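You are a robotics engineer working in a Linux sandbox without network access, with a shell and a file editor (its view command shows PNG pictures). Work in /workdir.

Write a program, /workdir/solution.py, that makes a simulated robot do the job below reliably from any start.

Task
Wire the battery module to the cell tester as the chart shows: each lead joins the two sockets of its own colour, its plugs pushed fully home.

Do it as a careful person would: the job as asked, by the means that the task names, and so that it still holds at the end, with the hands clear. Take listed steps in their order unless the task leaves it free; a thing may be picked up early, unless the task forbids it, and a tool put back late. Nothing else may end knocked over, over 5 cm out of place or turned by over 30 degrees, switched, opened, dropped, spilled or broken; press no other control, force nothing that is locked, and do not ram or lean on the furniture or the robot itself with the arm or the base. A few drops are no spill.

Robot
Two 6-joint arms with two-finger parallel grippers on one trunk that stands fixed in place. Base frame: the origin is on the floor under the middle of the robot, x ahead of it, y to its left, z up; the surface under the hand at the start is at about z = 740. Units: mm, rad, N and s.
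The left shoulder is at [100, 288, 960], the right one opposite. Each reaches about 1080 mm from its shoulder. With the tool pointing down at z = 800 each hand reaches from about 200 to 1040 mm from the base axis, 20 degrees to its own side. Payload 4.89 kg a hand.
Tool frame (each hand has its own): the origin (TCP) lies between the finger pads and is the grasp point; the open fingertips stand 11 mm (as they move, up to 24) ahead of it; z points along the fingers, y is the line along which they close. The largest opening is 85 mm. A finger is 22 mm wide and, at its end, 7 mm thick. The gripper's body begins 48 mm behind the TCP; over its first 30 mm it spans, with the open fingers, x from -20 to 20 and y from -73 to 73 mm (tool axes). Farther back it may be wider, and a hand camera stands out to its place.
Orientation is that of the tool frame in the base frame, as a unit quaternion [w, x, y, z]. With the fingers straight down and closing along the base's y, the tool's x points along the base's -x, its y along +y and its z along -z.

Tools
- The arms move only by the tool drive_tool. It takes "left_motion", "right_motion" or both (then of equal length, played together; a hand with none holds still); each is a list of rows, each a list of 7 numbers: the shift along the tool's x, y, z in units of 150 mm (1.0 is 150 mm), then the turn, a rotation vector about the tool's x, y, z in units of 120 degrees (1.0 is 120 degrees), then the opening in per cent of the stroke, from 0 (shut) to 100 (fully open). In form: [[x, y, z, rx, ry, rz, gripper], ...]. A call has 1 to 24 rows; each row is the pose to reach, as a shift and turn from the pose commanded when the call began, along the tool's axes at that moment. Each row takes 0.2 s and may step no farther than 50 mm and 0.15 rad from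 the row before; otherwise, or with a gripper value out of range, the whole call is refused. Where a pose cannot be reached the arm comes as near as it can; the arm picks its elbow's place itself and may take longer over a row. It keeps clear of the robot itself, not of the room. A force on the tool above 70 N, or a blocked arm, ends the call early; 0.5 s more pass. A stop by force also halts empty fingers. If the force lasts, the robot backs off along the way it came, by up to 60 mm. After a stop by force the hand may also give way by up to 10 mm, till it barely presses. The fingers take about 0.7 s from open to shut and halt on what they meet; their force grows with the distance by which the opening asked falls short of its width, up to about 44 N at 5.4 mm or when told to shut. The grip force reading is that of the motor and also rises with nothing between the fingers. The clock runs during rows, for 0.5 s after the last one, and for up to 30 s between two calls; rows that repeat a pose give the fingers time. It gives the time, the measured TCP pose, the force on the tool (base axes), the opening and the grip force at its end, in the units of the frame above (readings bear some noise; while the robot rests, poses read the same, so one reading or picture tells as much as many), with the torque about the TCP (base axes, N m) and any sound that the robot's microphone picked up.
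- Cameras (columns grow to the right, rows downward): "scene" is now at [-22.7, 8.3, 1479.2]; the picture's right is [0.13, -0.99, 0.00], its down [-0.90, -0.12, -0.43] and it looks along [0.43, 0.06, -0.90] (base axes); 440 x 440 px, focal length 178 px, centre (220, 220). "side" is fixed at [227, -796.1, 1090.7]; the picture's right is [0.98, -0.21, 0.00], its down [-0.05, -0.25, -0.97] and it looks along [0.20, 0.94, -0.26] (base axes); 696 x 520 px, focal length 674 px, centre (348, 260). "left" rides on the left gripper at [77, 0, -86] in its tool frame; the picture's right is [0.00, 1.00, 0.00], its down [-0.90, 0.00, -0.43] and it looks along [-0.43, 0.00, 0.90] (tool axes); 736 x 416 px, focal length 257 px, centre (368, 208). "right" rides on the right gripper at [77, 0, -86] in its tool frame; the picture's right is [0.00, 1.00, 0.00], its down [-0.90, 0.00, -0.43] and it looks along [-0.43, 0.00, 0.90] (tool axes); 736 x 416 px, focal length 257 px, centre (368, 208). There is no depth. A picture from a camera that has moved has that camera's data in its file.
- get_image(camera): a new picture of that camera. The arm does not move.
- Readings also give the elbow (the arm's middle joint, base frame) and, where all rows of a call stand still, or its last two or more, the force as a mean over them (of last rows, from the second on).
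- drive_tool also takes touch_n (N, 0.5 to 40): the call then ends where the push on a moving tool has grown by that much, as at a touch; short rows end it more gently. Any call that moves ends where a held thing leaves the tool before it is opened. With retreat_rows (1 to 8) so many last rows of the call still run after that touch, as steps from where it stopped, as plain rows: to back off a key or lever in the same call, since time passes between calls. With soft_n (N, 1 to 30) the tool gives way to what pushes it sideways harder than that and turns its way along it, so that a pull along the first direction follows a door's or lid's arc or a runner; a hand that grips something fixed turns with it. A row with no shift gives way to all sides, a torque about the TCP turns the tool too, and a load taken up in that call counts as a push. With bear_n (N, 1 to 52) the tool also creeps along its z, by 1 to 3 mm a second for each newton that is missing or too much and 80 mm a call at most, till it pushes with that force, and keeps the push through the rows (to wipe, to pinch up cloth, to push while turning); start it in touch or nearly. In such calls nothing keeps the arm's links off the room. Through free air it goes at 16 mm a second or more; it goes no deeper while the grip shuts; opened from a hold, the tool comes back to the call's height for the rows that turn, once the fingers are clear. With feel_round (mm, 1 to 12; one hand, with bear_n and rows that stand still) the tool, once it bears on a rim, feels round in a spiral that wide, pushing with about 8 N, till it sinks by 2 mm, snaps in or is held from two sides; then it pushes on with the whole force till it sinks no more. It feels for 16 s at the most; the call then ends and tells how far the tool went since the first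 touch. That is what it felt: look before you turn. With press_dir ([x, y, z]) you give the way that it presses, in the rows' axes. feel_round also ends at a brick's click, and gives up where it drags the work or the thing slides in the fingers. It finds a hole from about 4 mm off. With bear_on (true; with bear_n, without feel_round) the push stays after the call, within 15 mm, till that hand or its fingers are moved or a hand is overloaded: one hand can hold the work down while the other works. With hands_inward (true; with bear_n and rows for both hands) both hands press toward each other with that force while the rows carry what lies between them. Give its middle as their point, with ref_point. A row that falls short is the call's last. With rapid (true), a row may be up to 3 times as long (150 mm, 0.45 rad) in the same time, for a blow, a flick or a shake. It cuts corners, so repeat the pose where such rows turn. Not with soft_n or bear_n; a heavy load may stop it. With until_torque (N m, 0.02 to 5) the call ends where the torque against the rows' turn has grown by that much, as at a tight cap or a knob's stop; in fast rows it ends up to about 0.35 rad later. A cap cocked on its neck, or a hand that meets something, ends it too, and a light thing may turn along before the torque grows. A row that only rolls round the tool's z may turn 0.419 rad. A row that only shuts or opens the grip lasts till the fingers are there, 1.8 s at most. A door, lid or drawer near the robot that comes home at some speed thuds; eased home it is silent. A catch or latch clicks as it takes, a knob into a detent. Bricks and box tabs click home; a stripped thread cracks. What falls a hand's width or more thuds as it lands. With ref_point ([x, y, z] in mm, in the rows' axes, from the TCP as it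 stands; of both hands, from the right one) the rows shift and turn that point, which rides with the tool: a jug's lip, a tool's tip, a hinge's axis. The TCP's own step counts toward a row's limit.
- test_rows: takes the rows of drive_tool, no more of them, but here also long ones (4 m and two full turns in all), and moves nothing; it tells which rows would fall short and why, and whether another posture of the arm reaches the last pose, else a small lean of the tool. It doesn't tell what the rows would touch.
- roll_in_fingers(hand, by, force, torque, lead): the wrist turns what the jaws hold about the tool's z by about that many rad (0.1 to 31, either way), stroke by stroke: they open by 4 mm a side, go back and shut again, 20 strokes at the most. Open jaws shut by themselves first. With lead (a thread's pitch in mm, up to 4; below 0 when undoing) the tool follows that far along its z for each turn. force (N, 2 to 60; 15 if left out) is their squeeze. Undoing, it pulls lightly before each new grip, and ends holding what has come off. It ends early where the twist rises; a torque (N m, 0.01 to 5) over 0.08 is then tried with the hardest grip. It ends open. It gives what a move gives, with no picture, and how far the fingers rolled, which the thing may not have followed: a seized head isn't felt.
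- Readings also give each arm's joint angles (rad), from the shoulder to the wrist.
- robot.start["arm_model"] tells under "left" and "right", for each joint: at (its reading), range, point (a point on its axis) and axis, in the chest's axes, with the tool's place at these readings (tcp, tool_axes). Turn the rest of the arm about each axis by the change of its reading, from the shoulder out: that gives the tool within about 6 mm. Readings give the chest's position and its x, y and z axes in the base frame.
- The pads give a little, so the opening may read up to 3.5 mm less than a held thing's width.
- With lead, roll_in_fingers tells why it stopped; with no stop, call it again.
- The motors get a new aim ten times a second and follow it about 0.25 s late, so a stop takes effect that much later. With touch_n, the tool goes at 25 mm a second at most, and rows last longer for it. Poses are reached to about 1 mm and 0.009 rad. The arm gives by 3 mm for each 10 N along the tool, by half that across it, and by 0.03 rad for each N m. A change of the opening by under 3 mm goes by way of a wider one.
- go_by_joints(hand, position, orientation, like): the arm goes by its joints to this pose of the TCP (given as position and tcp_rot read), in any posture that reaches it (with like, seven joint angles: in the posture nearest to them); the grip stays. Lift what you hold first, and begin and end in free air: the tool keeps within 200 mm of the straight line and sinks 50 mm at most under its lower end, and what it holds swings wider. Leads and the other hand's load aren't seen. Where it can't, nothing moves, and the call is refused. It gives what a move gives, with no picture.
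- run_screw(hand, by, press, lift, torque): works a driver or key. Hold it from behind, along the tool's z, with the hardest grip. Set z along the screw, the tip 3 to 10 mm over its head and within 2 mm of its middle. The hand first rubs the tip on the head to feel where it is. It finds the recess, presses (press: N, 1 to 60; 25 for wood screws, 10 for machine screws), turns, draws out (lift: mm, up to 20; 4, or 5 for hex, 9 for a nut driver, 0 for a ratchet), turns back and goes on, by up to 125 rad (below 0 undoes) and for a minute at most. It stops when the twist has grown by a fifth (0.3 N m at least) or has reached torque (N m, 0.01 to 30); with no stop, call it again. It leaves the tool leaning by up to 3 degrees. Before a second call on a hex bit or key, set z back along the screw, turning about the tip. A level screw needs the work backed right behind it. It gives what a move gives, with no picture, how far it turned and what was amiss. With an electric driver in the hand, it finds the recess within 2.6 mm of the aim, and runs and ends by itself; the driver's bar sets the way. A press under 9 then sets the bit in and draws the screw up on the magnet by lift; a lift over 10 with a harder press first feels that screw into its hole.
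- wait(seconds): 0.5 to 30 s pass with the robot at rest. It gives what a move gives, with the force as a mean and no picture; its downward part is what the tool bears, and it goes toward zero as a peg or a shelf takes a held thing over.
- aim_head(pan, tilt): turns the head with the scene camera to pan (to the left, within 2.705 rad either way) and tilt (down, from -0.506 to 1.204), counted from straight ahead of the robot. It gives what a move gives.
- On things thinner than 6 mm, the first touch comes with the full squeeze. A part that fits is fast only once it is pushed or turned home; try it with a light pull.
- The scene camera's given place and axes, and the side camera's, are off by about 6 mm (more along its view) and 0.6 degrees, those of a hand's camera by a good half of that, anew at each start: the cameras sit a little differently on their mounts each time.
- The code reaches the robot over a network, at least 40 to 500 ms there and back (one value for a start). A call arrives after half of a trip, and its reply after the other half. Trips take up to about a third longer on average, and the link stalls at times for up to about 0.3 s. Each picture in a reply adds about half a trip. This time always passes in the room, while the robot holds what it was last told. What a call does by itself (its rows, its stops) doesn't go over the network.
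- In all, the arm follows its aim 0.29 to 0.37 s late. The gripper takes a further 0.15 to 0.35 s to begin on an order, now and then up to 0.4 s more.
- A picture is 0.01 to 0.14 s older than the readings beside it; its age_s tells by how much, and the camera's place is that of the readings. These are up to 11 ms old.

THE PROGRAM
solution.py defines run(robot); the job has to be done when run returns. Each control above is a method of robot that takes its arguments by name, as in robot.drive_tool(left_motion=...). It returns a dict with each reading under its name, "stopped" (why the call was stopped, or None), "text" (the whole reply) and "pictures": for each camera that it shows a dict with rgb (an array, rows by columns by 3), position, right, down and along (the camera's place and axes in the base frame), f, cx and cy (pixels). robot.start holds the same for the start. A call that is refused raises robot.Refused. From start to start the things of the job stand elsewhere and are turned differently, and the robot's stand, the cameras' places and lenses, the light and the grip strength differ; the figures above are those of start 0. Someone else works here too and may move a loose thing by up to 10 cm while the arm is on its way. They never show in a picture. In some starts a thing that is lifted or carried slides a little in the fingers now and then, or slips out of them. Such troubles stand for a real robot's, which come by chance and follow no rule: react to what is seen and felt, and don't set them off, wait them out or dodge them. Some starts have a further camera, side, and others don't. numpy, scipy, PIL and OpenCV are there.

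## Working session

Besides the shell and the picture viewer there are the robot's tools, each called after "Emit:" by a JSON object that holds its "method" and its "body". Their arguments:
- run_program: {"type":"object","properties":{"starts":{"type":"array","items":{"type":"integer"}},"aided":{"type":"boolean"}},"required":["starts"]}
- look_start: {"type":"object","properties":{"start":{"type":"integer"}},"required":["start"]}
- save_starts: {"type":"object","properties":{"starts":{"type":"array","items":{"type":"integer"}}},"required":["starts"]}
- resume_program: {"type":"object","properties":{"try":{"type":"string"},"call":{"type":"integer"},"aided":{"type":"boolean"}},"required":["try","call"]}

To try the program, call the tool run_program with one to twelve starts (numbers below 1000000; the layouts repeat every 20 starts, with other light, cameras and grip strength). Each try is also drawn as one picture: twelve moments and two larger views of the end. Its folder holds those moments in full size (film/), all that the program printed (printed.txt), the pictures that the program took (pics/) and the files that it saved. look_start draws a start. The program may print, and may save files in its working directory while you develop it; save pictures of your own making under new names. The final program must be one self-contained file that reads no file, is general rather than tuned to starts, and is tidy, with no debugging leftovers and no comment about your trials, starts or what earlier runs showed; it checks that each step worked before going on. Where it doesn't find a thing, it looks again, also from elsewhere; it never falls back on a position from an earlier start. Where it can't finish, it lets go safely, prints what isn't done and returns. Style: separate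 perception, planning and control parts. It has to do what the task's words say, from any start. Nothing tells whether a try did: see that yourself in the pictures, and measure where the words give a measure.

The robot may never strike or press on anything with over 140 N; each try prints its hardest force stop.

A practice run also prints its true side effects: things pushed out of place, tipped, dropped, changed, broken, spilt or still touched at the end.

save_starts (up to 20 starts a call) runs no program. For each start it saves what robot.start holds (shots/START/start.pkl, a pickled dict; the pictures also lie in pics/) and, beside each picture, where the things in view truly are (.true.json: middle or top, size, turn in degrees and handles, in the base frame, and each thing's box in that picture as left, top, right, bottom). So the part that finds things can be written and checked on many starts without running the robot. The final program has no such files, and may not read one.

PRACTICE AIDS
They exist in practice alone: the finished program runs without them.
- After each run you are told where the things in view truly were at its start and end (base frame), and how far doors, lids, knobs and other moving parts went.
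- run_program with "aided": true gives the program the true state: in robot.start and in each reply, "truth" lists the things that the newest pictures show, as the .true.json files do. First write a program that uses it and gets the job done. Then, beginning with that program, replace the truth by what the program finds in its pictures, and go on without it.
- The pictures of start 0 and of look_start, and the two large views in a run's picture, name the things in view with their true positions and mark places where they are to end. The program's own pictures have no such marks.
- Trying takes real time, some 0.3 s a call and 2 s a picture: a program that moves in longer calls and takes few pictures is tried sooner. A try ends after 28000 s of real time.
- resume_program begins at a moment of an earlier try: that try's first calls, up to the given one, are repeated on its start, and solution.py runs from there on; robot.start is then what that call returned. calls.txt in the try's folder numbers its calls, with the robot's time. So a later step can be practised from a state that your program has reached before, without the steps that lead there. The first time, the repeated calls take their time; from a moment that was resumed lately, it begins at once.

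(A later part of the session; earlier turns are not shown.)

```bash
cd /workdir; cat src/p2.py
```

```text
# ------------------------------------------------------------------------------------------------
# Perception: plugs and cables
# ------------------------------------------------------------------------------------------------

@dataclass
class Plug:
    """A plug's pose; its first axis points to the pin. misfit is near 0 for a clear sighting."""
    colour: str
    centre: np.ndarray
    axes: np.ndarray
    misfit: float = 0.0

    @property
    def yaw(self):
        return bearing(self.axes[:, 0])

    @property
    def pitch(self):
        return float(np.arcsin(self.axes[2, 0]))

    def point(self, along):
        return self.centre + along * self.axes[:, 0]

    def place(self, part):
        return self.centre + part @ self.axes.T

    def moved(self, step):
        turn = Rotation.from_rotvec(step[3:]).as_matrix()
        return Plug(self.colour, self.centre + self.axes @ step[:3], self.axes @ turn)


def rounded_box(half, radius):
    signs = np.array(list(itertools.product((-1, 1), repeat=3)))
    bulges = np.vstack([np.eye(3), (1 - np.eye(3)) / np.sqrt(2)])
    return np.vstack([signs * (half - radius + radius * bulge) for bulge in bulges])


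def turned_part(*stations):
    return np.array([[along, *(radius * spoke)] for along, radius in stations for spoke in circle(12)])


BODY = rounded_box(BODY_HALF, 1.2)
RELIEF = turned_part((-BODY_HALF[0], 4.5), (RELIEF_END, 2.6))
STUB = turned_part((RELIEF_END, 1.8), (RELIEF_END - 14, 1.8))

# How far a fit may shift a plug along, across and up, roll, pitch and yaw it, and widen its outline.
ANY_POSE = (50, 50, 50, 0.15, 1, 2, 0.7)
SAME_HEIGHT = (50, 50, 0, 0, 0, 2, 0.7)
IN_FINGERS = (20, 1, 0, 0, 0, 0, 0.7)
IN_SOCKET = (20, 1, 0, 0, 0, 0, 0)


def outline_distance(view, points, pixels):
    """Signed distance in pixels to the outline of the points' convex hull; negative inside."""
    flat = view.project(points)
    hull = flat[cv2.convexHull(flat.astype(np.float32), returnPoints=False)[:, 0]]
    edges = np.roll(hull, -1, 0) - hull
    normals = edges[:, ::-1] * [1, -1] / (np.linalg.norm(edges, axis=1, keepdims=True) + 1e-9)
    return (pixels @ normals.T - np.sum(normals * hull, 1)).max(-1)


def plug_distance(view, plug, pixels, parts=(BODY, RELIEF, STUB)):
    return np.min([outline_distance(view, plug.place(part), pixels) for part in parts], 0)


def plug_cover(view, plug, pixels, bloom):
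    """How much of each pixel the plug covers, if blur widens its outline by bloom."""
    return 0.5 - 0.5 * np.tanh((plug_distance(view, plug, pixels) - bloom) / 1.2)


def plug_evidence(view, plug, margin):
    """The pixels round a plug, how much each has its colour, and how much each counts."""
    reach = margin * view.f / max(view.depth(plug.centre), 40.0)
    flat = view.project(plug.place(np.vstack([BODY, RELIEF])))
    low, high = np.clip([flat.min(0) - reach, flat.max(0) + reach + 1], 0, view.size).astype(int)
    pixels = lattice(np.arange(low[0], high[0]), np.arange(low[1], high[1])).reshape(-1, 2)
    pixels = pixels[~view.hidden[pixels[:, 1], pixels[:, 0]]]
    pixels = pixels[plug_distance(view, plug, pixels, (BODY, RELIEF)) < reach]
    own = view.maps[plug.colour][pixels[:, 1], pixels[:, 0]]
    others = [colour != plug.colour for colour in COLOURS]
    foreign = view.widened_colours[pixels[:, 1], pixels[:, 0]][:, others].max(1)
    return pixels, own, 1 - 0.8 * foreign * (1 - own)


def fit_plug(views, plug, spread, margins=(6.0, 3.5)):
    """Fit a plug's outline to its colour in the views; None if it is out of sight."""
    spread = np.array(spread, float)
    free = spread > 0
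    step = np.zeros(7)

    def residuals(x):
        step[free] = x
        trial = plug.moved(step[:6])
        misses = [(plug_cover(view, trial, pixels, step[6]) - own) * weight
                  for view, pixels, own, weight in evidence]
        return np.concatenate(misses + [x / spread[free]])

    for margin in margins:
        evidence = [(view, *plug_evidence(view, plug.moved(step[:6]), margin)) for view in views]
        evidence = [e for e in evidence if len(e[1]) > 80]
        if not evidence:
            return None
        scale = np.array([1, 1, 1, 0.05, 0.05, 0.05, 0.3])[free]
        step[free] = least_squares(residuals, step[free], x_scale=scale, max_nfev=12, ftol=1e-3).x
    found = plug.moved(step[:6])
    wrong = area = 3.0
    for view, pixels, own, weight in evidence:
        cover = plug_cover(view, found, pixels, np.clip(step[6], -0.6, 1.2))
        wrong += np.sum(((cover - own) * weight) ** 2)
        area += np.sum(cover * weight ** 2)
    return replace(found, misfit=wrong / area)


def resting_pose(plug, bench_z):
    """A plug that seems to be within a few mm of the bench is taken to rest on it."""
    raised = plug.centre[2] - BODY_HALF[2] - bench_z
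    pitch = plug.pitch if raised > 1.0 and abs(plug.pitch) > 0.11 else 0.0
    gap = raised - max(BODY_HALF[0] * abs(pitch), -PIN_TIP * pitch - 5)
    return plug if gap > 3.5 else Plug(plug.colour, plug.centre - gap * UP, pitched_axes(plug.yaw, pitch))


def pin_contrast(views, plug):
    """How much greyer than the blue mat beside it the place of the pin is."""
    def greyness(view, aside):
        line = plug.place(lattice(np.arange(22.0, 32.0, 1.5), [aside], [0.0]).reshape(-1, 3))
        r, _, b = (sample(view.smooth, view.project(line)) + 5).T
        return np.median(np.log(r / b))

    return np.median([max(greyness(view, aside) for aside in (-1, 0, 1)) - min(greyness(view, -5), greyness(view, 5))
                      for view in views])


def seated_plug(panel, colour, depth=HOME_DEPTH):
    """A plug whose tip is that far inside its socket."""
    return Plug(colour, panel.socket(colour) + (depth - PIN_TIP) * heading(panel.yaw), level_axes(panel.yaw))


def plug_depth(views, panel, colour):
    """How far the plug in a socket is pushed in: 0 if there is none, None if it can't be told."""
    views = [view.without(panel.on_face(colour, (DISC_RADIUS + 1.5) * circle(24))) for view in views]
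    fits = [fit_plug(views, seated_plug(panel, colour, depth), IN_SOCKET) for depth in (HOME_DEPTH, 9.0)]
    plug = min((fit for fit in fits if fit is not None), key=lambda fit: fit.misfit, default=None)
    if plug is None:
        return None
    depth = float((plug.point(PIN_TIP) - panel.socket(colour)) @ heading(panel.yaw))
    print("  depth", colour, depth, plug.misfit)  # dev
    if plug.misfit > 0.5 or not 2 < depth < HOME_DEPTH + 5:
        return 0.0
    return depth if plug.misfit < 0.25 else None


def slip_in_hand(view, expected):
    """How far a held plug's rear end is from where it should be, lengthwise and to the left."""
    view = view.without(expected.place(lattice([2.0, 60.0], [-14.0, 14.0], [6.0]).reshape(-1, 3)))
    seen = fit_plug([view], expected, IN_FINGERS)
    if seen is not None: print("  slip", (seen.centre - expected.centre) @ expected.axes[:, :2], seen.misfit)  # dev
    if seen is None or seen.misfit > 0.45:
        return np.inf, np.inf
    return (seen.centre - expected.centre) @ expected.axes[:, :2]


def front_edge(views, middle):
    """The x of the bench's near edge, where the blue of the mat ends."""
    grid = middle + lattice(np.arange(-400.0, -180, 2), np.arange(-260.0, 261, 10), [-SOCKET_HEIGHT])[:, :, 0]
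    steps = 0.0
    for view in views:
        shades, seen = view.read(view.smooth + 10, grid)
        blueness = np.log(shades[..., 2] / shades[..., 0])
        steps = steps + np.sum((blueness[6:] - blueness[:-6]) * (seen[6:] & seen[:-6]), 1)
    return float(grid[np.convolve(steps, np.ones(5), "same").argmax() + 3, 0, 0])


def chain_lengths(points, start):
    """The way from start to each point, going from point to point and shunning gaps."""
    tree = cKDTree(np.vstack([start, points]))
    links = tree.sparse_distance_matrix(tree, 40.0, output_type="coo_matrix").tocsr()
    links.data += 0.02 * np.maximum(links.data - 6, 0) ** 2 + 1e-6
    return dijkstra(links, indices=0)[1:]


class Survey:
    """What several views from different places show of the space in front of the devices."""

    def __init__(self, views, panels, bench_z, edge):
        self.views, self.panels, self.bench_z, self.edge = list(views), list(panels), bench_z, edge
        self._clouds = {}

    def _shades(self, points):
        """By view, point and colour: the match; 1 where the view doesn't show the point."""
        shades, seen = map(np.array, zip(*(view.read(view.colours, points) for view in self.views)))
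        return np.where(seen[..., None], shades, 1.0), seen

    def occupied(self, points, colours=COLOURS):
        """Where all views but one show one of the colours, and the last some lead's colour."""
        shades, _ = self._shades(points)
        own = np.sort(shades[..., [COLOURS.index(colour) for colour in colours]], 0)[1].max(-1, initial=0)
        return np.minimum(own, shades.max(-1).min(0)) > 0.5

    def blocked(self, points, colours=COLOURS):
        """Where there is one of these leads or some large dark thing."""
        clutter, seen = map(np.array, zip(*(view.read(view.clutter, points) for view in self.views)))
        return self.occupied(points, colours) | (clutter | ~seen).all(0)

    def on_mat(self, points):
        """Which points are over bare mat."""
        points = points * (1 - UP) + self.bench_z * UP
        bare = np.max([np.multiply(*view.read(view.maps["mat"], points)) for view in self.views], 0) > 0.5
        return bare & (points[..., 0] > self.edge)

    def cloud(self, colour):
        """Points of a lead in space, and its half thickness at each."""
        if colour not in self._clouds:
            views = self.views[:3]
            bulks = [view.clutter if colour == "black" else view.bulk(colour) for view in views]
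            points, radii = map(np.concatenate, zip(*(self._triangulate(view, colour, bulk)
                                                      for view, bulk in zip(views, bulks))))
            _, kept = np.unique(np.round(points / 2.5), axis=0, return_index=True)
            bulky = sum(np.multiply(*view.read(bulk, points[kept])) for view, bulk in zip(views, bulks))
            self._clouds[colour] = points[kept[bulky < 2]], radii[kept[bulky < 2]]
        return self._clouds[colour]

    def _triangulate(self, view, colour, bulk):
        own = ((view.maps[colour] > 0.4) & ~view.hidden & ~bulk).astype(np.uint8)
        bridged = cv2.morphologyEx(own, cv2.MORPH_CLOSE, disc_kernel(3)) & (view.colours.max(2) > 0.3)
        inset = cv2.distanceTransform(own | bridged, cv2.DIST_L2, 5)
        rows, columns = np.nonzero(own & (inset >= cv2.dilate(inset, disc_kernel(1)) - 0.5) & (view.scale < 2.2))
        pixels = np.column_stack([columns, rows])
        heights = self.bench_z + np.arange(-9.0, 66.0, 1.5)[:, None]
        shades, seen = self._shades(view.at_height(pixels, heights))
        shades = np.maximum(shades[..., COLOURS.index(colour)], 0.3 * shades.max(-1))
        score = np.where(seen, shades, 0.5).prod(0) * (seen.sum(0) > 1)
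        score = cv2.GaussianBlur(score, (1, 5), 0) if len(pixels) else score
        weights = score ** 2 * (score > 0.6 * score.max(0)) * (abs(heights - heights[score.argmax(0), 0]) < 24)
        z = (weights * heights).sum(0) / (weights.sum(0) + 1e-9)
        points = view.at_height(pixels, z)
        good = (score.max(0) > 0.25) & (z > self.bench_z - 4) & self._in_work_area(points)
        good &= (points[:, 0] > self.edge + 6) | (colour != "black")
        return points[good], ((inset - 0.5)[rows, columns] * view.depth(points) / view.f)[good]

    def _in_work_area(self, points):
        """In front of the devices or beside them, but neither on nor between them."""
        ahead, aside, above = np.moveaxis([(points - p.centre) @ level_axes(p.yaw) for p in self.panels], -1, 0)
        return (((ahead < -22 - above / 3) | (abs(aside) > DEVICE_SIZE[1] / 2 + 25)).all(0)
                & ((ahead > -420) & (ahead < 110) & (abs(aside) < 450)).any(0))

    def loose_plugs(self, colour):
        """The plugs of a colour that are in no socket, the clearest first."""
        points = self.cloud(colour)[0]
        seated = [seated_plug(panel, colour) for panel in self.panels]
        fits = [self._plug_at(colour, lump, points[np.linalg.norm(points - lump, axis=1) < 30])
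                for lump in self._lumps(colour)[:5]]
        likely = []
        for fit in sorted((fit for fit in fits if fit is not None and fit.misfit < 0.4), key=lambda fit: fit.misfit):
            in_socket = any(np.linalg.norm((fit.centre - plug.centre) * [1, 1, 2]) < 55 for plug in seated)
            if not in_socket and all(np.linalg.norm(fit.centre - other.centre) > 13 for other in likely):
                likely.append(fit)
        return [plug for plug in likely if self._is_lead_end(plug, seated + likely)]

    def _is_lead_end(self, plug, others):
        """Tell a plug from other things of its colour by the bench round it and the cable that leaves it."""
        ring = plug.centre + 26 * level_ring(24)
        bare = [np.multiply(*view.read(np.maximum(view.maps["mat"], view.maps["white"]), ring)) for view in self.views]
        cable, along = self.trace(plug)
        near = cable[along < (LEAD_LENGTH if plug.misfit < 0.1 else 150)]
        if np.max(bare, 0).mean() < 0.55 or self._beside_mat(near).sum() < 20:
            return False
        far = cable[along > 0.7 * LEAD_LENGTH]
        joined = any((np.linalg.norm(far - other.point(RELIEF_END), axis=1) < 25).any() for other in others)
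        if plug.centre[0] < self.edge + 12 or (plug.colour == "black" and not joined):
            return plug.misfit < 0.12
        return joined or plug.misfit < 0.3

    def _beside_mat(self, points):
        """Which points have the mat on both sides."""
        return self.on_mat(points[:, None] + 12 * level_ring(8)).reshape(-1, 2, 4).all(1).sum(1) > 1

    def _lumps(self, colour):
        """Places where a lead is thicker than its cable, the most pluglike first."""
        points, radii = self.cloud(colour)
        thick = radii > 3.6
        for panel in self.panels:
            thick &= np.linalg.norm(points - seated_plug(panel, colour).centre, axis=1) > 24
        lumps = []
        while thick.any():
            centre = points[thick][radii[thick].argmax()]
            for _ in range(2):
                members = thick & (np.linalg.norm(points - centre, axis=1) < 20)
                centre = points[members].mean(0)
            thick &= ~members
            distances = np.linalg.norm(points - centre, axis=1)
            around = (distances > 28) & (distances < 90)
            cable, clutter = np.sum(around & (radii < 3)), np.sum(around & (radii > 4.5))
            if members.sum() >= 3:
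                lumps.append((2 * min(members.sum(), 25) + min(cable, 30) - 0.3 * clutter, centre))
        return [centre for _, centre in sorted(lumps, key=lambda lump: -lump[0])]

    def _plug_at(self, colour, centre, points):
        axis = np.linalg.svd(points - points.mean(0), full_matrices=False)[2][0]
        fits = []
        for pin in (axis, -axis):
            axes = pitched_axes(bearing(pin), np.arcsin(pin[2]))
            fit = fit_plug(self.views, Plug(colour, centre + 2 * pin, axes), ANY_POSE)
            if fit is not None and fit.centre[2] > self.bench_z:
                fits.append(replace(fit, misfit=fit.misfit + 0.08 * ramp(pin_contrast(self.views, fit), 0.14, 0.04)))
        return min(fits, key=lambda fit: fit.misfit + 0.06 * self._runs_on(fit), default=None)

    def _runs_on(self, plug):
        """Whether the lead goes on beyond a plug's pin rather than behind the plug."""
        points = self.cloud(plug.colour)[0]
        ahead, behind = (np.sum(np.linalg.norm(points - plug.point(along), axis=1) < 22) for along in (55, -55))
        return ahead > behind

    def trace(self, plug):
        """Points of a plug's cable and how far along it each one lies, the nearest first."""
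        points = self.cloud(plug.colour)[0]
        along = chain_lengths(points, plug.point(RELIEF_END)) - RELIEF_END
        kept = (along < 1.5 * LEAD_LENGTH) & (np.linalg.norm(points - plug.centre, axis=1) > 24)
        order = np.argsort(along[kept])
        return points[kept][order], along[kept][order]

    def strands(self, colour):
        """The points of a lead's cable that have the mat beside them."""
        points, radii = self.cloud(colour)
        return points[(radii < 3.6) & self._beside_mat(points)]

    def far_end(self, plug):
        """A guess at a lead's other plug, where its cable is last seen; None if too little shows."""
        points, along = self.trace(plug)
        length = min(along.max(initial=0), 1.1 * LEAD_LENGTH)
        last = abs(along - length) < 45
        if length < 0.3 * LEAD_LENGTH or last.sum() < 5 or self._beside_mat(points).sum() < 60:
            return None
        slope, end = np.polyfit(along[last] - length, points[last], 1)
        return Plug(plug.colour, end, level_axes(bearing(slope)), misfit=1.0)

    def hidden_plug(self, colour, known):
        """A guess at a plug that doesn't show: of the cable's bare ends, the nearest to the devices."""
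        points = self.strands(colour)
        seeds = [Plug(colour, point, np.eye(3)) for point in points[::len(points) // 12 + 1]]
        ends = [end for end in map(self.far_end, known + seeds) if end is not None
                and all(np.linalg.norm(end.centre - plug.point(15.0)) > 50 for plug in known)]
        return max(ends, key=lambda end: end.centre[0], default=None)

    def lies_over(self, upper, lower):
        """Whether one lead's cable crosses over another's."""
        a, b = self.strands(upper), self.strands(lower)
        if not len(a) or not len(b):
            return False
        a_gaps, b_gaps = cKDTree(b[:, :2]).query(a[:, :2])[0], cKDTree(a[:, :2]).query(b[:, :2])[0]
        a, b = a[a_gaps < 14], b[b_gaps < 14]
        a_gaps.min() < 5 and min(len(a), len(b)) > 10 and print("  cross", upper, lower, a_gaps.min(), len(a), np.median(a[:, 2]) - np.median(b[:, 2]))  # dev
        return a_gaps.min() < 5 and min(len(a), len(b)) > 30 and np.median(a[:, 2]) > np.median(b[:, 2]) + 0.5
```

```bash
cd /workdir; cat src/p3.py
```

```text
# ------------------------------------------------------------------------------------------------
# Planning
# ------------------------------------------------------------------------------------------------

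GRASP_TILT = np.radians(12)
PLUG_OPENING = 20.0
CABLE_OPENING = 15.0
WIDEST_YAW = np.radians(125)

# Each arm turns about an upright axis. Over the bench a wrist has to keep off its own and the other's.
SHOULDER_AXIS = np.array([60.0, 420.0])
OWN_SHOULDER_GAP = 282.0
OTHER_SHOULDER_GAP = 310.0
HAND_LENGTH = 240.0


@dataclass
class Hold:
    """How a plug sits in the fingers: its centre in tool axes, and the tilt that makes it level."""
    colour: str
    offset: np.ndarray
    tilt: float

    @classmethod
    def of(cls, plug, position, axes):
        pin = axes.T @ plug.axes[:, 0]
        return cls(plug.colour, axes.T @ (plug.centre - position) * [1, 0, 1], np.arctan2(pin[2], -pin[0]))

    def plug(self, position, axes):
        return Plug(self.colour, position + axes @ self.offset, axes @ tool_axes(0, self.tilt).T)

    def pose_for(self, plug):
        """The tool's pose that puts the plug level at another plug's place and yaw."""
        axes = tool_axes(plug.yaw, self.tilt)
        return plug.centre - axes @ self.offset, axes


@dataclass
class Pull:
    """Grip a cable at spot, clear of the avoided leads; lift it, carry it to goal and lay it down."""
    spot: np.ndarray
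    yaw: float
    lift: float
    goal: np.ndarray
    turn: float
    avoided: list


class Belt:
    """The part of the bench that finished cables hang over."""

    def __init__(self, survey, colours):
        points = []
        for colour in colours:
            sockets = np.array([panel.socket(colour) for panel in survey.panels])
            cloud = survey.cloud(colour)[0]
            near = np.linalg.norm(cloud[:, None] - sockets, axis=2).sum(1) < LEAD_LENGTH + 50
            crowd = cKDTree(cloud).query_ball_point(cloud, 10.0, return_length=True) >= 5
            points += [sockets, cloud[near & crowd]]
        self.outline = cv2.convexHull(np.vstack(points)[:, :2].astype(np.float32)) if points else None

    def clearance(self, point):
        """How far outside the belt a point is; negative inside."""
        if self.outline is None:
            return np.inf
        return -cv2.pointPolygonTest(self.outline, (float(point[0]), float(point[1])), True)


def shoulder_distance(point, sign):
    return np.linalg.norm(point[:2] - SHOULDER_AXIS * [1, sign])


def reach_margin(wrist_places, sign):
    """By how much an arm's wrist keeps off the shoulders at these places; sign is 1 for the left arm."""
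    return min(min(shoulder_distance(place, sign) - OWN_SHOULDER_GAP,
                   shoulder_distance(place, -sign) - OTHER_SHOULDER_GAP) for place in wrist_places)


def best_reach_margin(*wrist_places):
    return max(reach_margin(wrist_places, sign) for sign in (1, -1))


def wrist_place(position, axes):
    return position - HAND_LENGTH * axes[:, 2]


def lead_order(places, panels, surveys):
    """Leads in the middle first, before cables cover them, but none before a lead that lies on it.

    The lead with the longest loop comes last in any case. surveys: one of the left half, one of the right.
    """
    middle = np.mean([panel.centre for panel in panels], 0)
    aside = {colour: places.get(colour, middle)[1] - middle[1] for colour in COLOURS}
    last = min(COLOURS, key=lambda c: np.linalg.norm(panels[0].socket(c) - panels[1].socket(c)))
    order = sorted(other_colours(last), key=lambda colour: abs(aside[colour]))
    for lower, upper in itertools.combinations(list(order), 2):
        survey = surveys[0] if aside[lower] + aside[upper] > 0 else surveys[1]
        if order.index(upper) > order.index(lower) and survey.lies_over(upper, lower):
            order.remove(upper)
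            order.insert(order.index(lower), upper)
    return order + [last]


def next_connection(plugs, devices, panels):
    """The left plug goes to the left device, so the lead doesn't twist; the longer way first."""
    pairs = zip(sorted(plugs, key=lambda p: -p.centre[1]), sorted(devices, key=lambda d: -panels[d].centre[1]))
    return max(pairs, key=lambda pair: abs((pair[0].centre - panels[pair[1]].socket(pair[0].colour))[1]))


def plug_grasp(plug, bench_z, raised=0.0):
    """The tool's pose with the fingertips astride a plug's body."""
    tilt = GRASP_TILT + plug.pitch
    axes = tool_axes(plug.yaw, tilt)
    tips = plug.point(-1.0)
    tips[2] = max(tips[2] - 3.5, bench_z + 1.3 + FINGER_HALF_WIDTH * abs(np.sin(tilt))) + raised
    return tips - FINGER_REACH * axes[:, 2], axes


def cable_grasp(spot, yaw, bench_z):
    return np.array([*spot[:2], max(spot[2] - 8.0, bench_z - 0.5) + FINGER_REACH]), tool_axes(yaw)


def hand_clears_devices(position, axes, panels):
    fingers = lattice([-11, 11], [-18, 18], [FINGER_REACH, 0])
    links = lattice([-20, 20], [-42, 0, 42], [-20, -40])
    body = lattice([-20, 20], [-66, -33, 33, 66], [-62, -80])
    wrist = np.array([[*(39 * spoke), z] for spoke in circle(12) for z in (-75, -95, -120)])
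    camera = lattice([55, 100], [-46, 0, 46], [-68, -100])
    hand = np.vstack([part.reshape(-1, 3) for part in (fingers, links, body, wrist, camera)])
    return not any(panel.covers(position + hand @ axes.T, 4.0).any() for panel in panels)


def finger_space(position, axes, opening):
    """Points that the fingers pass on their way down, and how far to the side each one lies."""
    yaw = bearing(axes[:, 1]) - np.pi / 2
    lean = axes[:, 2] @ heading(yaw)
    local = lattice(np.arange(-25.0, 26, 2), np.arange(-30.0, 31, 2), np.arange(0.0, 56, 2)).reshape(-1, 3)
    ahead, aside, above = local.T
    local = local[(abs(aside) <= opening / 2 + 8 + 0.2 * above) & (above >= lean * ahead - 1.5)
                  & (ahead <= 12 + max(-lean, 0) * above) & (ahead >= -12 - max(lean, 0) * above)]
    return position + FINGER_REACH * axes[:, 2] + local @ level_axes(yaw).T, abs(local[:, 1])


def other_colours(colour):
    return [c for c in COLOURS if c != colour]


def can_reach_plug(plug, survey):
    grasp = plug_grasp(plug, survey.bench_z)
    return (plug.misfit < 0.3 and abs(plug.yaw) < WIDEST_YAW and abs(plug.pitch) < 0.45
            and hand_clears_devices(*grasp, survey.panels) and best_reach_margin(wrist_place(*grasp)) > 0)


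def free_plug_grasp(plug, survey):
    """A grasp with nothing in the fingers' way and no cable over the plug, or None."""
    over = lattice(np.arange(-20.0, 38, 2), np.arange(-6.0, 7, 2), np.arange(9.0, 56, 2)).reshape(-1, 3)
    over = plug.place(over[:, :1] * [1, 0, 0]) + (over * [0, 1, 1]) @ level_axes(plug.yaw).T
    covered = survey.occupied(over, other_colours(plug.colour)).sum()
    for raised in (0.0, 3.5):
        grasp = plug_grasp(plug, survey.bench_z, raised)
        points, aside = finger_space(*grasp, PLUG_OPENING)
        covered + survey.blocked(points[aside > 9]).sum() and print("  clutter", raised, covered, survey.blocked(points[aside > 9]).sum())  # dev
        if covered + survey.blocked(points[aside > 9]).sum() < 8:
            return grasp
    return None


def cable_is_free(survey, spot, yaw, avoided):
    grasp = cable_grasp(spot, yaw, survey.bench_z)
    points, _ = finger_space(*grasp, CABLE_OPENING)
    points = points[points[:, 2] > survey.bench_z + 1]
    return hand_clears_devices(*grasp, survey.panels) and survey.blocked(points, avoided).sum() < 4


def cable_spots(survey, plug, avoided):
    """Straight, free stretches of a plug's cable: place, way to the plug and distance along."""
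    points, along = survey.trace(plug)
    tried = np.zeros(len(points), bool)
    for k in np.flatnonzero((along > 42) & (along < 280)):
        distances = np.linalg.norm(points - points[k], axis=1)
        stretch = distances < 14
        if tried[k] or stretch.sum() < 7 or np.ptp(along[stretch]) < 18:
            continue
        tried |= distances < 6
        slope, spot = np.polyfit(along[stretch] - along[k], points[stretch], 1)
        scatter = (points[stretch] - spot) @ leftward(bearing(slope))
        if scatter.std() < 2.2 and np.hypot(*slope[:2]) > 0.6:
            if cable_is_free(survey, spot, wrap(2 * bearing(slope)) / 2, avoided):
                yield spot, bearing(-slope), along[k]


def place_cost(survey, belt, colour, centre, yaw):
    """How bad a place is for a plug: under the belt, on other things, near the edge or hard to reach."""
    patch = lattice(np.arange(-30.0, 40, 4), np.arange(-24.0, 25, 4), [0.0]).reshape(-1, 3) @ level_axes(yaw).T
    patch += [*centre[:2], survey.bench_z + 3]
    inside = max(16 - belt.clearance(centre + PIN_TIP * heading(yaw)), 30 - belt.clearance(centre), 0)
    crowded = survey.blocked(patch, other_colours(colour)) | ~(survey.on_mat(patch) | survey.occupied(patch, [colour]))
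    inland = centre[0] - survey.edge
    cramped = 15 - best_reach_margin(centre - 50 * heading(yaw))
    near_device = any(panel.covers(centre, 70.0) for panel in survey.panels)
    return (1.5 * inside + 250 * crowded.mean() + 0.5 * max(100 - inland, 0) + 4 * max(55 - inland, 0)
            + 1.5 * max(cramped, 0) + 40 * near_device)


def within_reach_of(anchors, point, length):
    return all(np.linalg.norm((point - anchor)[:2]) < length for anchor in anchors)


def pulled_pose(plug, spot, goal, turn):
    """Where a pull leaves a plug: a short end of cable moves with the fingers, a long one trails."""
    carried = level_axes(turn) @ (plug.centre - spot)
    trailing = bearing(carried + plug.centre - goal)
    swing = wrap(trailing - bearing(carried)) * ramp(np.linalg.norm(carried), 40.0, 150.0)
    return goal + level_axes(swing) @ carried, bearing(carried) + swing


def plan_pull(survey, belt, plug, anchors, avoided, under_belt, failed_spots):
    """Draw a plug into the open by its cable; anchors are the sockets that hold the lead's other end."""
    def rank(stretch):
        tried = any(np.linalg.norm(stretch[0] - spot) < 15 for spot in failed_spots)
        return tried, under_belt * -min(belt.clearance(stretch[0]), 22.0)

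    lengths = np.arange(30.0 if plug.misfit < 1 else 75.0, 200.0, 15.0)
    for spot, yaw, distance in sorted(cable_spots(survey, plug, avoided), key=rank):
        if under_belt and belt.clearance(spot) < 0 and not failed_spots:
            continue
        turn = np.clip(yaw, -1.0, 1.0) - yaw if distance < 80 else 0.0
        turn = float(np.clip(turn, -1.6, 1.6))
        options = []
        for way, length in itertools.product(np.radians(np.arange(-165, 181, 15)), lengths):
            goal = spot - length * heading(way)
            if (not within_reach_of(anchors, goal, LEAD_LENGTH - distance - 25) or goal[0] < max(235, survey.edge - 40)
                    or belt.clearance(goal) < 0 or any(panel.covers(goal, 60.0) for panel in survey.panels)
                    or best_reach_margin(spot, goal) < 0):
                continue
            cost = place_cost(survey, belt, plug.colour, *pulled_pose(plug, spot, goal, turn))
            cost += 3 * max(25 - belt.clearance(goal), 0) + 0.3 * max(survey.edge + 20 - goal[0], 0)
            options.append((cost + 8 * abs(wrap(way - yaw)) + 0.05 * length, goal))
        if options:
            goal = min(options, key=lambda option: option[0])[1]
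            grip_yaw = wrap(2 * (yaw + turn / 2)) / 2 - turn / 2
            lift = 14.0 if belt.clearance(spot) > 14 else survey.bench_z + 72 - spot[2]
            return Pull(spot, grip_yaw, lift, goal, turn, avoided)
    return None


def plan_rest(survey, belt, plug, anchors):
    """A free place on the mat near a plug, to lay it down again."""
    yaw = float(np.clip(plug.yaw, -1.0, 1.0))
    places = plug.centre + lattice(np.arange(-150.0, 31, 15), np.arange(-90.0, 91, 15), [0.0]).reshape(-1, 3)
    places = [p for p in places if p[0] > 260 and within_reach_of(anchors, p, LEAD_LENGTH - 70)
              and best_reach_margin(p - 50 * heading(yaw)) > 30] + [plug.centre]
    place = min(places, key=lambda p: place_cost(survey, belt, plug.colour, p, yaw)
                + 0.05 * np.linalg.norm(p - plug.centre))
    return Plug(plug.colour, np.array([*place[:2], survey.bench_z + BODY_HALF[2]]), level_axes(yaw))
```

```bash
cd /workdir; cat src/p4.py
```

```text
# ------------------------------------------------------------------------------------------------
# Control
# ------------------------------------------------------------------------------------------------

TRAVEL_HEIGHT = 905.0
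CARRY_HEIGHT = 27.0

# A plug counts as home if the pictures and the arm's travel show it at least this far in.
LEAST_SEEN_DEPTH = HOME_DEPTH - 3.2
LEAST_PUSHED_DEPTH = HOME_DEPTH - 1.5


class Trouble(Exception):
    """A step didn't work; the hand lets go, backs off and looks again."""


class Arm:
    """One arm with its gripper and camera. aim is the commanded pose, position the measured one."""

    def __init__(self, robot, side):
        self.robot, self.side = robot, side
        self.sign = 1 if side == "left" else -1
        self.mount = None
        self._read(robot.start)
        self.aim, self.aim_axes = self.position, self.axes
        self.opening = min(self.gap, 85.0) if self.gap > 14 else 0.0

    def _read(self, reply):
        self.position = np.array(reply[self.side + "_position"], float)
        w, x, y, z = reply[self.side + "_tcp_rot"]
        self.axes = Rotation.from_quat([x, y, z, w]).as_matrix()
        self.force = np.array(reply[self.side + "_force"], float)
        self.gap = float(reply[self.side + "_finger_gap"])

    def drive(self, position=None, axes=None, opening=None, step=45.0, hold=0, loaded=False, **options):
        """Go straight to a pose, by step a row; returns why the move was stopped, or None."""
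        goal = self.aim if position is None else np.asarray(position, float)
        goal_axes = self.aim_axes if axes is None else axes
        self.opening = self.opening if opening is None else opening
        while True:
            shift = self.aim_axes.T @ (goal - self.aim)
            turn = Rotation.from_matrix(self.aim_axes.T @ goal_axes).as_rotvec()
            count = int(np.ceil(max(np.linalg.norm(shift) / step, np.linalg.norm(turn) / 0.14, 1)))
            shares = np.minimum(np.arange(1, min(count + hold, 24) + 1) / count, 1.0)
            rows = [[*(shift * s / 150), *(turn * s / np.radians(120)), self.opening / 0.85] for s in shares]
            reply = self.robot.drive_tool(**{self.side + "_motion": np.array(rows).tolist()}, **options)
            self._read(reply)
            if reply["stopped"] or "bear_n" in options:
                self.aim, self.aim_axes = self.position, self.axes
                return reply["stopped"]
            self.aim = self.aim + self.aim_axes @ shift * shares[-1]
            self.aim_axes = self.aim_axes @ Rotation.from_rotvec(turn * shares[-1]).as_matrix()
            if shares[-1] == 1:
                break
        return None if loaded else self._check_arrival()

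    def _check_arrival(self):
        """Why the tool isn't at its aim, or None; what is left of the error corrects the next move."""
        for waited in (False, True):
            error = self.position - self.aim
            drift = Rotation.from_matrix(self.axes @ self.aim_axes.T).as_rotvec()
            if np.linalg.norm(error) < 8 and np.linalg.norm(drift) < 0.08:
                self.aim = self.aim + 0.4 * error
                self.aim_axes = Rotation.from_rotvec(0.3 * drift).as_matrix() @ self.aim_axes
                return None
            if not waited:
                self._read(self.robot.wait(seconds=1.0))
        self.aim, self.aim_axes = self.position, self.axes
        return "the pose is out of reach"

    def move(self, *pose, **options):
        stopped = self.drive(*pose, **options)
        if stopped:
            raise Trouble(stopped)

    def creep(self, position, axes=None, step=5.0):
        """A slow move that ends in Trouble if the tool meets or tugs at anything."""
        self.move(position, axes, step=step, touch_n=4.0)

    def settle_at(self, position, axes, tolerance=0.7):
        for _ in range(4):
            self.move(position, axes, step=6)
            if np.all(abs(self.position - position) < tolerance):
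                break

    def grip(self, opening):
        self.drive(opening=opening, hold=1, loaded=True)

    def rise(self, height=TRAVEL_HEIGHT):
        """Go straight up, feeling for a hooked cable on the first part."""
        if self.aim[2] < 850:
            self.creep([*self.aim[:2], min(height, 850.0)], step=8)
        if self.aim[2] < height - 5:
            self.move([*self.aim[:2], height])

    def travel(self, position, axes, opening=None):
        """Go to a pose by way of a height that clears the devices."""
        self.rise()
        yaws = [bearing(a[:, 1]) - np.pi / 2 for a in (self.aim_axes, axes)]
        above = np.array([*position[:2], max(position[2], TRAVEL_HEIGHT)])
        if abs(wrap(yaws[0]) - wrap(yaws[1])) > 2.8:
            self.move((self.aim + above) / 2, tool_axes())
        self.move(above, axes, opening=opening)
        if position[2] < TRAVEL_HEIGHT:
            self.move(position, axes, step=20)

    def park(self):
        self.rise(950.0)
        self.move([380, 540 * self.sign, 1040], tool_axes(), opening=85.0)

    def look(self):
        self._read(self.robot.wait(seconds=0.5))
        view = View(self.robot.get_image(camera=self.side)["pictures"][self.side], self.mount)
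        view.hide_gripper(self.position, self.axes, self.gap)
        return view

    def holds_plug(self):
        return 9.5 < self.gap < 13.8


class Job:
    """The wiring job: what is known of the bench, and the steps that change it."""

    def __init__(self, robot):
        self.robot = robot
        self.arms = [Arm(robot, "left"), Arm(robot, "right")]
        self.panels = []
        self.bench_z = BENCH_Z
        self.edge = None
        self.shifts = itertools.cycle((0.0, 18.0, -18.0))
        self.order = []
        self.places = {}
        self.seated = set()
        self.proud = []
        self.on_top = set()
        self.failed_spots = []

    @property
    def middle(self):
        return np.mean([panel.centre for panel in self.panels], 0)

    def use(self, arm):
        if arm is not self.arm:
            self.arm.park()
        self.arm = arm

    def use_nearer_arm(self, *wrist_places):
        def effort(arm):
            stretch = max(shoulder_distance(place, arm.sign) for place in wrist_places)
            return stretch + 1000 * (reach_margin(wrist_places, arm.sign) < 0) - 110 * (arm is self.arm)

        self.use(min(self.arms, key=effort))

    # -- Looking

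    def set_up(self):
        """Calibrate each hand's camera on the device on its side, and plan the order of the leads."""
        for arm in self.arms:
            arm.park()
        for device, arm in enumerate(self.arms):
            self.use(arm)
            self.calibrate_camera(device)
        self.bench_z = self.middle[2] - SOCKET_HEIGHT
        surveys = []
        for arm in self.arms[::-1]:
            self.use(arm)
            surveys.insert(0, self.survey(self.middle[1] + 150 * arm.sign))
        for colour in COLOURS:
            centres = [plug.centre for survey in surveys for plug in survey.loose_plugs(colour)[:2]]
            if centres:
                self.places[colour] = np.mean(centres, 0)
        self.order = lead_order(self.places, self.panels, surveys)
        print(self.order, list(self.places))  # dev

    def find_devices(self):
        """Roughly where the two socket rows are, the left one first."""
        panels = []
        for x, y in itertools.product((410, 480, 340), (100, 0, 200, -100)):
            self.arm.travel([x, y * self.arm.sign, 980], tool_axes(0, 0.3), 85.0)
            for found in find_panels(self.arm.look(), BENCH_Z + SOCKET_HEIGHT):
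                panels = [p for p in panels if np.linalg.norm(p.centre - found.centre) > 150] + [found]
            if len(panels) >= 2:
                return sorted(panels[-2:], key=lambda panel: -panel.centre[1])
        raise Trouble("the module and the tester weren't found")

    def calibrate_camera(self, device):
        """Find the camera's true mount and a device's pose from seven views of its sockets."""
        arm = self.arm
        for attempt in range(4):
            if attempt or not self.panels:
                self.panels[device:] = self.find_devices()[device:]
            panel = self.panels[device]
            views = []
            for back, aside, up, *angles in ((120, 0, 150, 0, 15, 0), (90, 45, 95, -32, 20, 0),
                                             (100, 0, 80, 0, 42, 22), (90, -45, 95, 32, 20, 0),
                                             (100, 0, 80, 0, 42, -22), (75, 0, 60, 0, 20, 0),
                                             (95, 0, 110, 0, 0, 0)):
                arm.move(panel.centre + level_axes(panel.yaw) @ [-back, aside + 8 * attempt, up],
                         tool_axes(*(np.radians(angles) + [panel.yaw, 0, 0])))
                views.append(arm.look())
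                if len(views) == 1:
                    panel = search_panel(views[0], panel) or panel
            solved = calibrate(views, panel)
            if solved is not None:
                arm.mount, self.panels[device] = solved
                return
        raise Trouble("the sockets couldn't be measured")

    def survey(self, y):
        """Look at the bench round y from three places, and update the devices' poses."""
        y = np.clip(y, -320, 320) + next(self.shifts)
        views = []
        for back, aside, up, tilt in ((170, 55, 145, 0), (170, -55, 145, 0), (235, 0, 122, 10)):
            position = [self.middle[0] - back, y + aside * self.arm.sign, self.middle[2] + up]
            self.arm.travel(position, tool_axes(0, np.radians(tilt)), 85.0)
            views.append(self.arm.look())
        for device, panel in enumerate(self.panels):
            follow = follow_panel if abs(panel.centre[1] - y) < 200 else track_panel
            found = follow(views, panel)
            if found is not None and np.linalg.norm(found.centre - panel.centre) > 2:
                print("  device moved", device, found.centre - panel.centre, found.yaw - panel.yaw)  # dev
                self.panels[device] = found
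        if self.edge is None:
            self.edge = front_edge(views, self.middle)
            print("edge", self.edge)  # dev
        return Survey(views, self.panels, self.bench_z, self.edge)

    def find_ends(self, colour):
        """Survey where a lead was last seen, then along its cable or elsewhere, until its plugs show.

        A plug that stays hidden is given as a guess, to be drawn out by its cable.
        """
        offsets = [self.places.get(colour, self.middle)[1] - self.middle[1]]
        offsets += sorted((-240, 0, 240), key=lambda offset: abs(offset - offsets[0]))
        guessed = False
        while offsets:
            offset = np.clip(offsets.pop(0), -260, 260)
            self.use_nearer_arm(self.middle + [-150, offset, 0])
            survey = self.survey(self.middle[1] + offset)
            plugs = survey.loose_plugs(colour)
            print("ends", colour, *[(*p.centre, p.yaw, p.pitch, p.misfit) for p in plugs])  # dev
            if len(plugs) != len(self.open_devices(colour)):
                for device in (0, 1):
                    self.note_depth(survey.views, device, colour)
            wanted = len(self.open_devices(colour))
            if len(plugs) >= wanted:
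                return survey, plugs[:wanted]
            guess = survey.hidden_plug(colour, plugs + self.seated_plugs(colour))
            print("  guess", guess and (*guess.centre, guess.yaw))  # dev
            if guess is not None and guessed:
                return survey, [guess]
            if guess is not None:
                guessed = True
                offsets.insert(0, np.mean([plug.centre[1] for plug in plugs + [guess] * 2]) - self.middle[1])
        raise Trouble("a plug wasn't found")

    def note_depth(self, views, device, colour):
        """Note from pictures whether a socket holds its plug; returns how far that is in, or None."""
        depth = plug_depth(views, self.panels[device], colour)
        if depth:
            self.seated.add((colour, device))
        elif depth is not None:
            self.seated.discard((colour, device))
        return depth

    def open_devices(self, colour):
        return [device for device in (0, 1) if (colour, device) not in self.seated]

    def seated_plugs(self, colour):
        return [seated_plug(self.panels[device], colour) for device in (0, 1) if (colour, device) in self.seated]

    def anchors(self, colour):
        return [plug.point(BODY_HALF[0]) for plug in self.seated_plugs(colour)]

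    # -- Handling cables and plugs

    def choose_pull(self, survey, belt, plug, plugs):
        """A pull near the plug, else where its cable comes into sight, else one that may take a loose lead along."""
        colour = plug.colour
        others = other_colours(colour)
        in_sight = survey.hidden_plug(colour, plugs + self.seated_plugs(colour))
        for end, avoided in ((plug, others), (in_sight, others), (plug, list(filter(self.anchors, others)))):
            pull = end and plan_pull(survey, belt, end, self.anchors(colour), avoided,
                                     colour not in self.on_top, self.failed_spots)
            print("pull", plug.centre, belt.clearance(plug.centre), end is plug, pull and (*pull.spot, pull.yaw, pull.lift, *pull.goal[:2], pull.turn), len(avoided))  # dev
            if pull:
                self.failed_spots.append(pull.spot)
                return pull
        self.failed_spots.append(plug.centre)
        raise Trouble("the cable has no free stretch")

    def draw_out(self, survey, pull):
        """Move a plug that can't be picked into the open, by its cable."""
        self.use_nearer_arm(pull.spot, pull.goal)
        arm = self.arm
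        position, axes = cable_grasp(pull.spot, pull.yaw, self.bench_z)
        arm.travel([*position[:2], self.bench_z + 100], axes, CABLE_OPENING)
        survey.views.append(arm.look())
        if not cable_is_free(survey, pull.spot, pull.yaw, pull.avoided):
            raise Trouble("something lies beside the cable")
        arm.move(position + 8 * UP, axes, step=12)
        if arm.drive(position, axes, step=2, touch_n=3.0, loaded=True):
            arm.move(arm.aim + 0.5 * UP, loaded=True)
        arm.grip(0.0)
        print("  cable", arm.gap, arm.position - position)  # dev
        if not 0.9 < arm.gap < 8.0:
            raise Trouble("the fingers missed the cable")
        arm.creep(arm.aim + pull.lift * UP)
        arm.creep([*pull.goal[:2], arm.aim[2]], tool_axes(pull.yaw + pull.turn))
        arm.drive([*pull.goal[:2], self.bench_z + FINGER_REACH + 3], step=6, touch_n=3.0)
        arm.grip(CABLE_OPENING)
        arm.rise()
        self.failed_spots.clear()

    def pick(self, survey, plug):
        """Grip a plug where it lies; None if a closer look shows something in the way."""
        arm = self.arm
        position, axes = plug_grasp(plug, self.bench_z)
        arm.travel([*position[:2], self.bench_z + 100], axes, PLUG_OPENING)
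        near = arm.look()
        survey.views.append(near)
        rough = fit_plug(survey.views, plug, ANY_POSE)
        seen = rough and fit_plug([near], resting_pose(rough, self.bench_z), SAME_HEIGHT)
        seen and print("pick", plug.colour, seen.centre[:2], seen.yaw, seen.misfit, "free", rough.centre - seen.centre, rough.pitch, rough.misfit, abs(seen.centre[2] - self.bench_z - 6) < 0.1)  # dev
        if seen is None or seen.misfit > 0.3 or np.linalg.norm(seen.centre - plug.centre) > 8:
            raise Trouble("the plug is no longer where it was")
        grasp = free_plug_grasp(seen, survey)
        if grasp is None:
            return None
        position, axes = grasp
        arm.move(position + 16 * UP, axes, step=15)
        arm.drive(position, axes, step=4, touch_n=4.0)
        if arm.position[2] > position[2] + 5:
            raise Trouble("the fingers met something on the way down")
        arm.grip(0.0)
        hold = Hold.of(seen, arm.position, arm.axes)
        print("  grip", arm.gap, arm.position - position)  # dev
        if not arm.holds_plug():
            raise Trouble("the fingers didn't close on the plug alone")
        return hold

    def socket_pose(self, hold, device, depth):
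        return hold.pose_for(seated_plug(self.panels[device], hold.colour, depth))

    def carry(self, hold, device):
        """Bring the held plug in front of its socket, aiming by a fresh look at the device."""
        arm = self.arm
        position, axes = self.socket_pose(hold, device, -22)
        arm.creep([*arm.aim[:2], position[2] + CARRY_HEIGHT], step=8)
        height = CARRY_HEIGHT
        for _ in range(4):
            position, axes = self.socket_pose(hold, device, -22)
            arm.creep(position + height * UP, axes, step=10)
            before, panel = self.panels[device], follow_panel([arm.look()], self.panels[device])
            if panel is None:
                print("  panel hidden", height)  # dev
                height += 20
                continue
            print("  panel", (panel.centre - before.centre)[:2], panel.yaw - before.yaw)  # dev
            self.panels[device] = panel
            if np.linalg.norm(panel.socket(hold.colour) - before.socket(hold.colour)) < 6:
                break
        else:
            raise Trouble("the sockets aren't where they were")
        arm.creep(*self.socket_pose(hold, device, -8), step=8)
        along, aside = slip_in_hand(arm.look(), hold.plug(arm.position, arm.axes))
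        if abs(along) > 2.5 or not arm.holds_plug():
            raise Trouble("the plug has slid in the fingers")
        hold.offset[1] += np.clip(aside, -1.0, 1.0)

    def enter(self, hold, device):
        """Set the pin into its hole, feeling round for it if it meets the front instead."""
        arm = self.arm
        inward = heading(self.panels[device].yaw)
        at_front, axes = self.socket_pose(hold, device, 0)
        arm.settle_at(at_front - 3 * inward, axes)
        arm.move(at_front + 6 * inward, axes, step=3, loaded=True)
        print("  enter", (arm.position - at_front) @ level_axes(self.panels[device].yaw), arm.force)  # dev
        if -arm.force @ inward < 5.0:
            return
        arm.look()  # dev
        touched = arm.position
        arm.move(touched + 1.5 * inward, loaded=True)
        arm.drive(hold=1, bear_n=13.0, feel_round=5.0, press_dir=(axes.T @ inward).tolist())
        print("  felt", (arm.position - at_front) @ level_axes(self.panels[device].yaw), arm.force)  # dev
        arm.look()  # dev
        if (arm.position - touched) @ inward < 8:
            arm.move(arm.position - 14 * inward, step=4)
            raise Trouble("the pin didn't find its hole")

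    def push_home(self, hold, device):
        """Push the held plug on until it stands firm, and let it go; returns how far it seemed to go in."""
        arm = self.arm
        inward = heading(self.panels[device].yaw)
        at_front, _ = self.socket_pose(hold, device, 0)
        for length in (max(HOME_DEPTH + 6 - (arm.aim - at_front) @ inward, 5), 3, 4, 4):
            arm.move(arm.aim + length * inward, step=3, loaded=True)
            depth = (arm.position - at_front) @ inward
            print("  push", depth, arm.force)  # dev
            if -arm.force @ inward > 16:
                break
        arm.move(arm.position, step=3, loaded=True)
        arm.grip(PLUG_OPENING)
        arm.rise(850.0)
        return depth

    def push_again(self, colour, device, depth):
        """Grip a plug that stands out of its socket and push it home."""
        plug = seated_plug(self.panels[device], colour, depth)
        position, axes = plug_grasp(plug, self.bench_z)
        self.arm.travel(position + 45 * UP, axes, PLUG_OPENING)
        self.arm.creep(position, axes)
        self.arm.grip(0.0)
        if not self.arm.holds_plug():
            raise Trouble("the fingers didn't close on the plug alone")
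        self.push_home(Hold.of(plug, self.arm.position, self.arm.axes), device)

    def lay_down(self, hold, rest):
        """Take the held plug back to the bench and let it go."""
        arm = self.arm
        position, axes = hold.pose_for(rest)
        height = max(arm.aim[2], position[2] + SOCKET_HEIGHT + CARRY_HEIGHT - BODY_HALF[2])
        arm.creep([*arm.aim[:2], height])
        arm.creep([*position[:2], height], axes, step=10)
        arm.drive(position + UP, axes, step=5, touch_n=3.0)
        arm.grip(PLUG_OPENING)
        arm.rise()

    def let_go(self):
        """Open the fingers and rise; where a cable or the other arm is in the way, slip out sideways."""
        arm = self.arm
        if arm.opening < CABLE_OPENING:
            arm.grip(PLUG_OPENING)
        for inward in (15, -30, 45, 60):
            low = arm.aim
            try:
                return arm.rise()
            except Trouble:
                arm.drive(low, step=6)
                arm.drive(low - [8, inward * np.sign(low[1]), 0], opening=30.0, step=4, touch_n=3.0)
        return arm.rise()

    # -- The job

    def work_on(self, colour):
        """One step toward having a lead wired: free a plug, or plug one in."""
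        survey, plugs = self.find_ends(colour)
        if not plugs:
            return
        self.places[colour] = np.mean([plug.centre for plug in plugs], 0)
        belt = Belt(survey, [c for c in COLOURS if not self.open_devices(c)])
        for plug in plugs:
            covered = colour not in self.on_top and belt.clearance(plug.centre) < 12
            if covered or not can_reach_plug(plug, survey):
                self.draw_out(survey, self.choose_pull(survey, belt, plug, plugs))
                return
        plug, device = next_connection(plugs, self.open_devices(colour), self.panels)
        self.use_nearer_arm(wrist_place(*plug_grasp(plug, self.bench_z)), self.panels[device].socket(colour))
        hold = self.pick(survey, plug)
        if hold is None:
            self.draw_out(survey, self.choose_pull(survey, belt, plug, plugs))
            return
        self.on_top.add(colour)
        try:
            self.carry(hold, device)
            self.enter(hold, device)
        except Trouble as trouble:
            print("!", trouble, self.arm.gap, self.arm.position, self.arm.force)  # dev
            self.arm.look()  # dev
            if self.arm.holds_plug():
                self.lay_down(hold, plan_rest(survey, belt, plug, self.anchors(colour)))
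            raise
        pushed = self.push_home(hold, device)
        self.seated.add((colour, device))
        view = self.arm.look()
        self.panels[device] = follow_panel([view], self.panels[device]) or self.panels[device]
        seen = self.note_depth([view], device, colour)
        if seen and (seen < LEAST_SEEN_DEPTH or pushed < LEAST_PUSHED_DEPTH):
            print("! again", seen, pushed)  # dev
            self.push_again(colour, device, min(seen, HOME_DEPTH))

    def attempt(self, step, *arguments):
        """Do a step and tell whether it worked; if it didn't, the hand is freed."""
        try:
            step(*arguments)
            return True
        except (Trouble, ValueError) as trouble:
            print(f"A step went wrong: {trouble}")
            self.let_go()
            return False

    def insist(self, step):
        if not any(self.attempt(step) for _ in range(3)):
            raise Trouble(f"the step {step.__name__} keeps failing")

    def wire_lead(self, colour):
        """Work on a lead until it is wired, or for as long as that gets on."""
        self.failed_spots.clear()
        outcomes = []
        while self.open_devices(colour) and len(outcomes) < 14 and outcomes[-5:] != [False] * 5:
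            outcomes.append(self.attempt(self.work_on, colour))

    def inspect(self):
        """Look at all sockets from close by, and note the plugs that are missing or stand out."""
        self.proud = []
        for device, panel in enumerate(self.panels):
            self.use_nearer_arm(panel.centre)
            views = []
            for aside in (35, -35):
                position = panel.centre + level_axes(panel.yaw) @ [-40, aside, 88]
                self.arm.travel(position, tool_axes(panel.yaw), 85.0)
                views.append(self.arm.look())
            self.panels[device] = follow_panel(views, panel) or panel
            for colour in COLOURS:
                depth = self.note_depth(views, device, colour)
                if depth and depth < LEAST_SEEN_DEPTH:
                    self.proud.append((colour, device, depth))

    def left_over(self):
        return ([f"the {c} plug isn't in the {DEVICES[d]}" for c in COLOURS for d in self.open_devices(c)]
                + [f"the {c} plug isn't fully home in the {DEVICES[d]}" for c, d, _ in self.proud])

    def wire(self):
        """Wire, inspect and mend until all is right."""
        self.insist(self.set_up)
        for _ in range(4):
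            for plug in self.proud:
                self.attempt(self.push_again, *plug)
            for colour in self.order:
                self.wire_lead(colour)
            self.insist(self.inspect)
            if not self.left_over():
                break
        self.survey(self.middle[1])  # dev
        print("panels", *[(*p.centre, p.yaw) for p in self.panels])  # dev

    def stand_clear(self):
        self.let_go()
        self.arm.park()


def run(robot):
    job = Job(robot)
    faults = []
    for part, failure in ((job.wire, "the work was given up"), (job.stand_clear, "the hand isn't clear")):
        try:
            part()
        except (Trouble, robot.Refused) as trouble:
            faults.append(f"{failure} ({trouble})")
    faults += job.left_over()
    print("Not done: " + "; ".join(faults) if faults else "All five leads are wired.")
```

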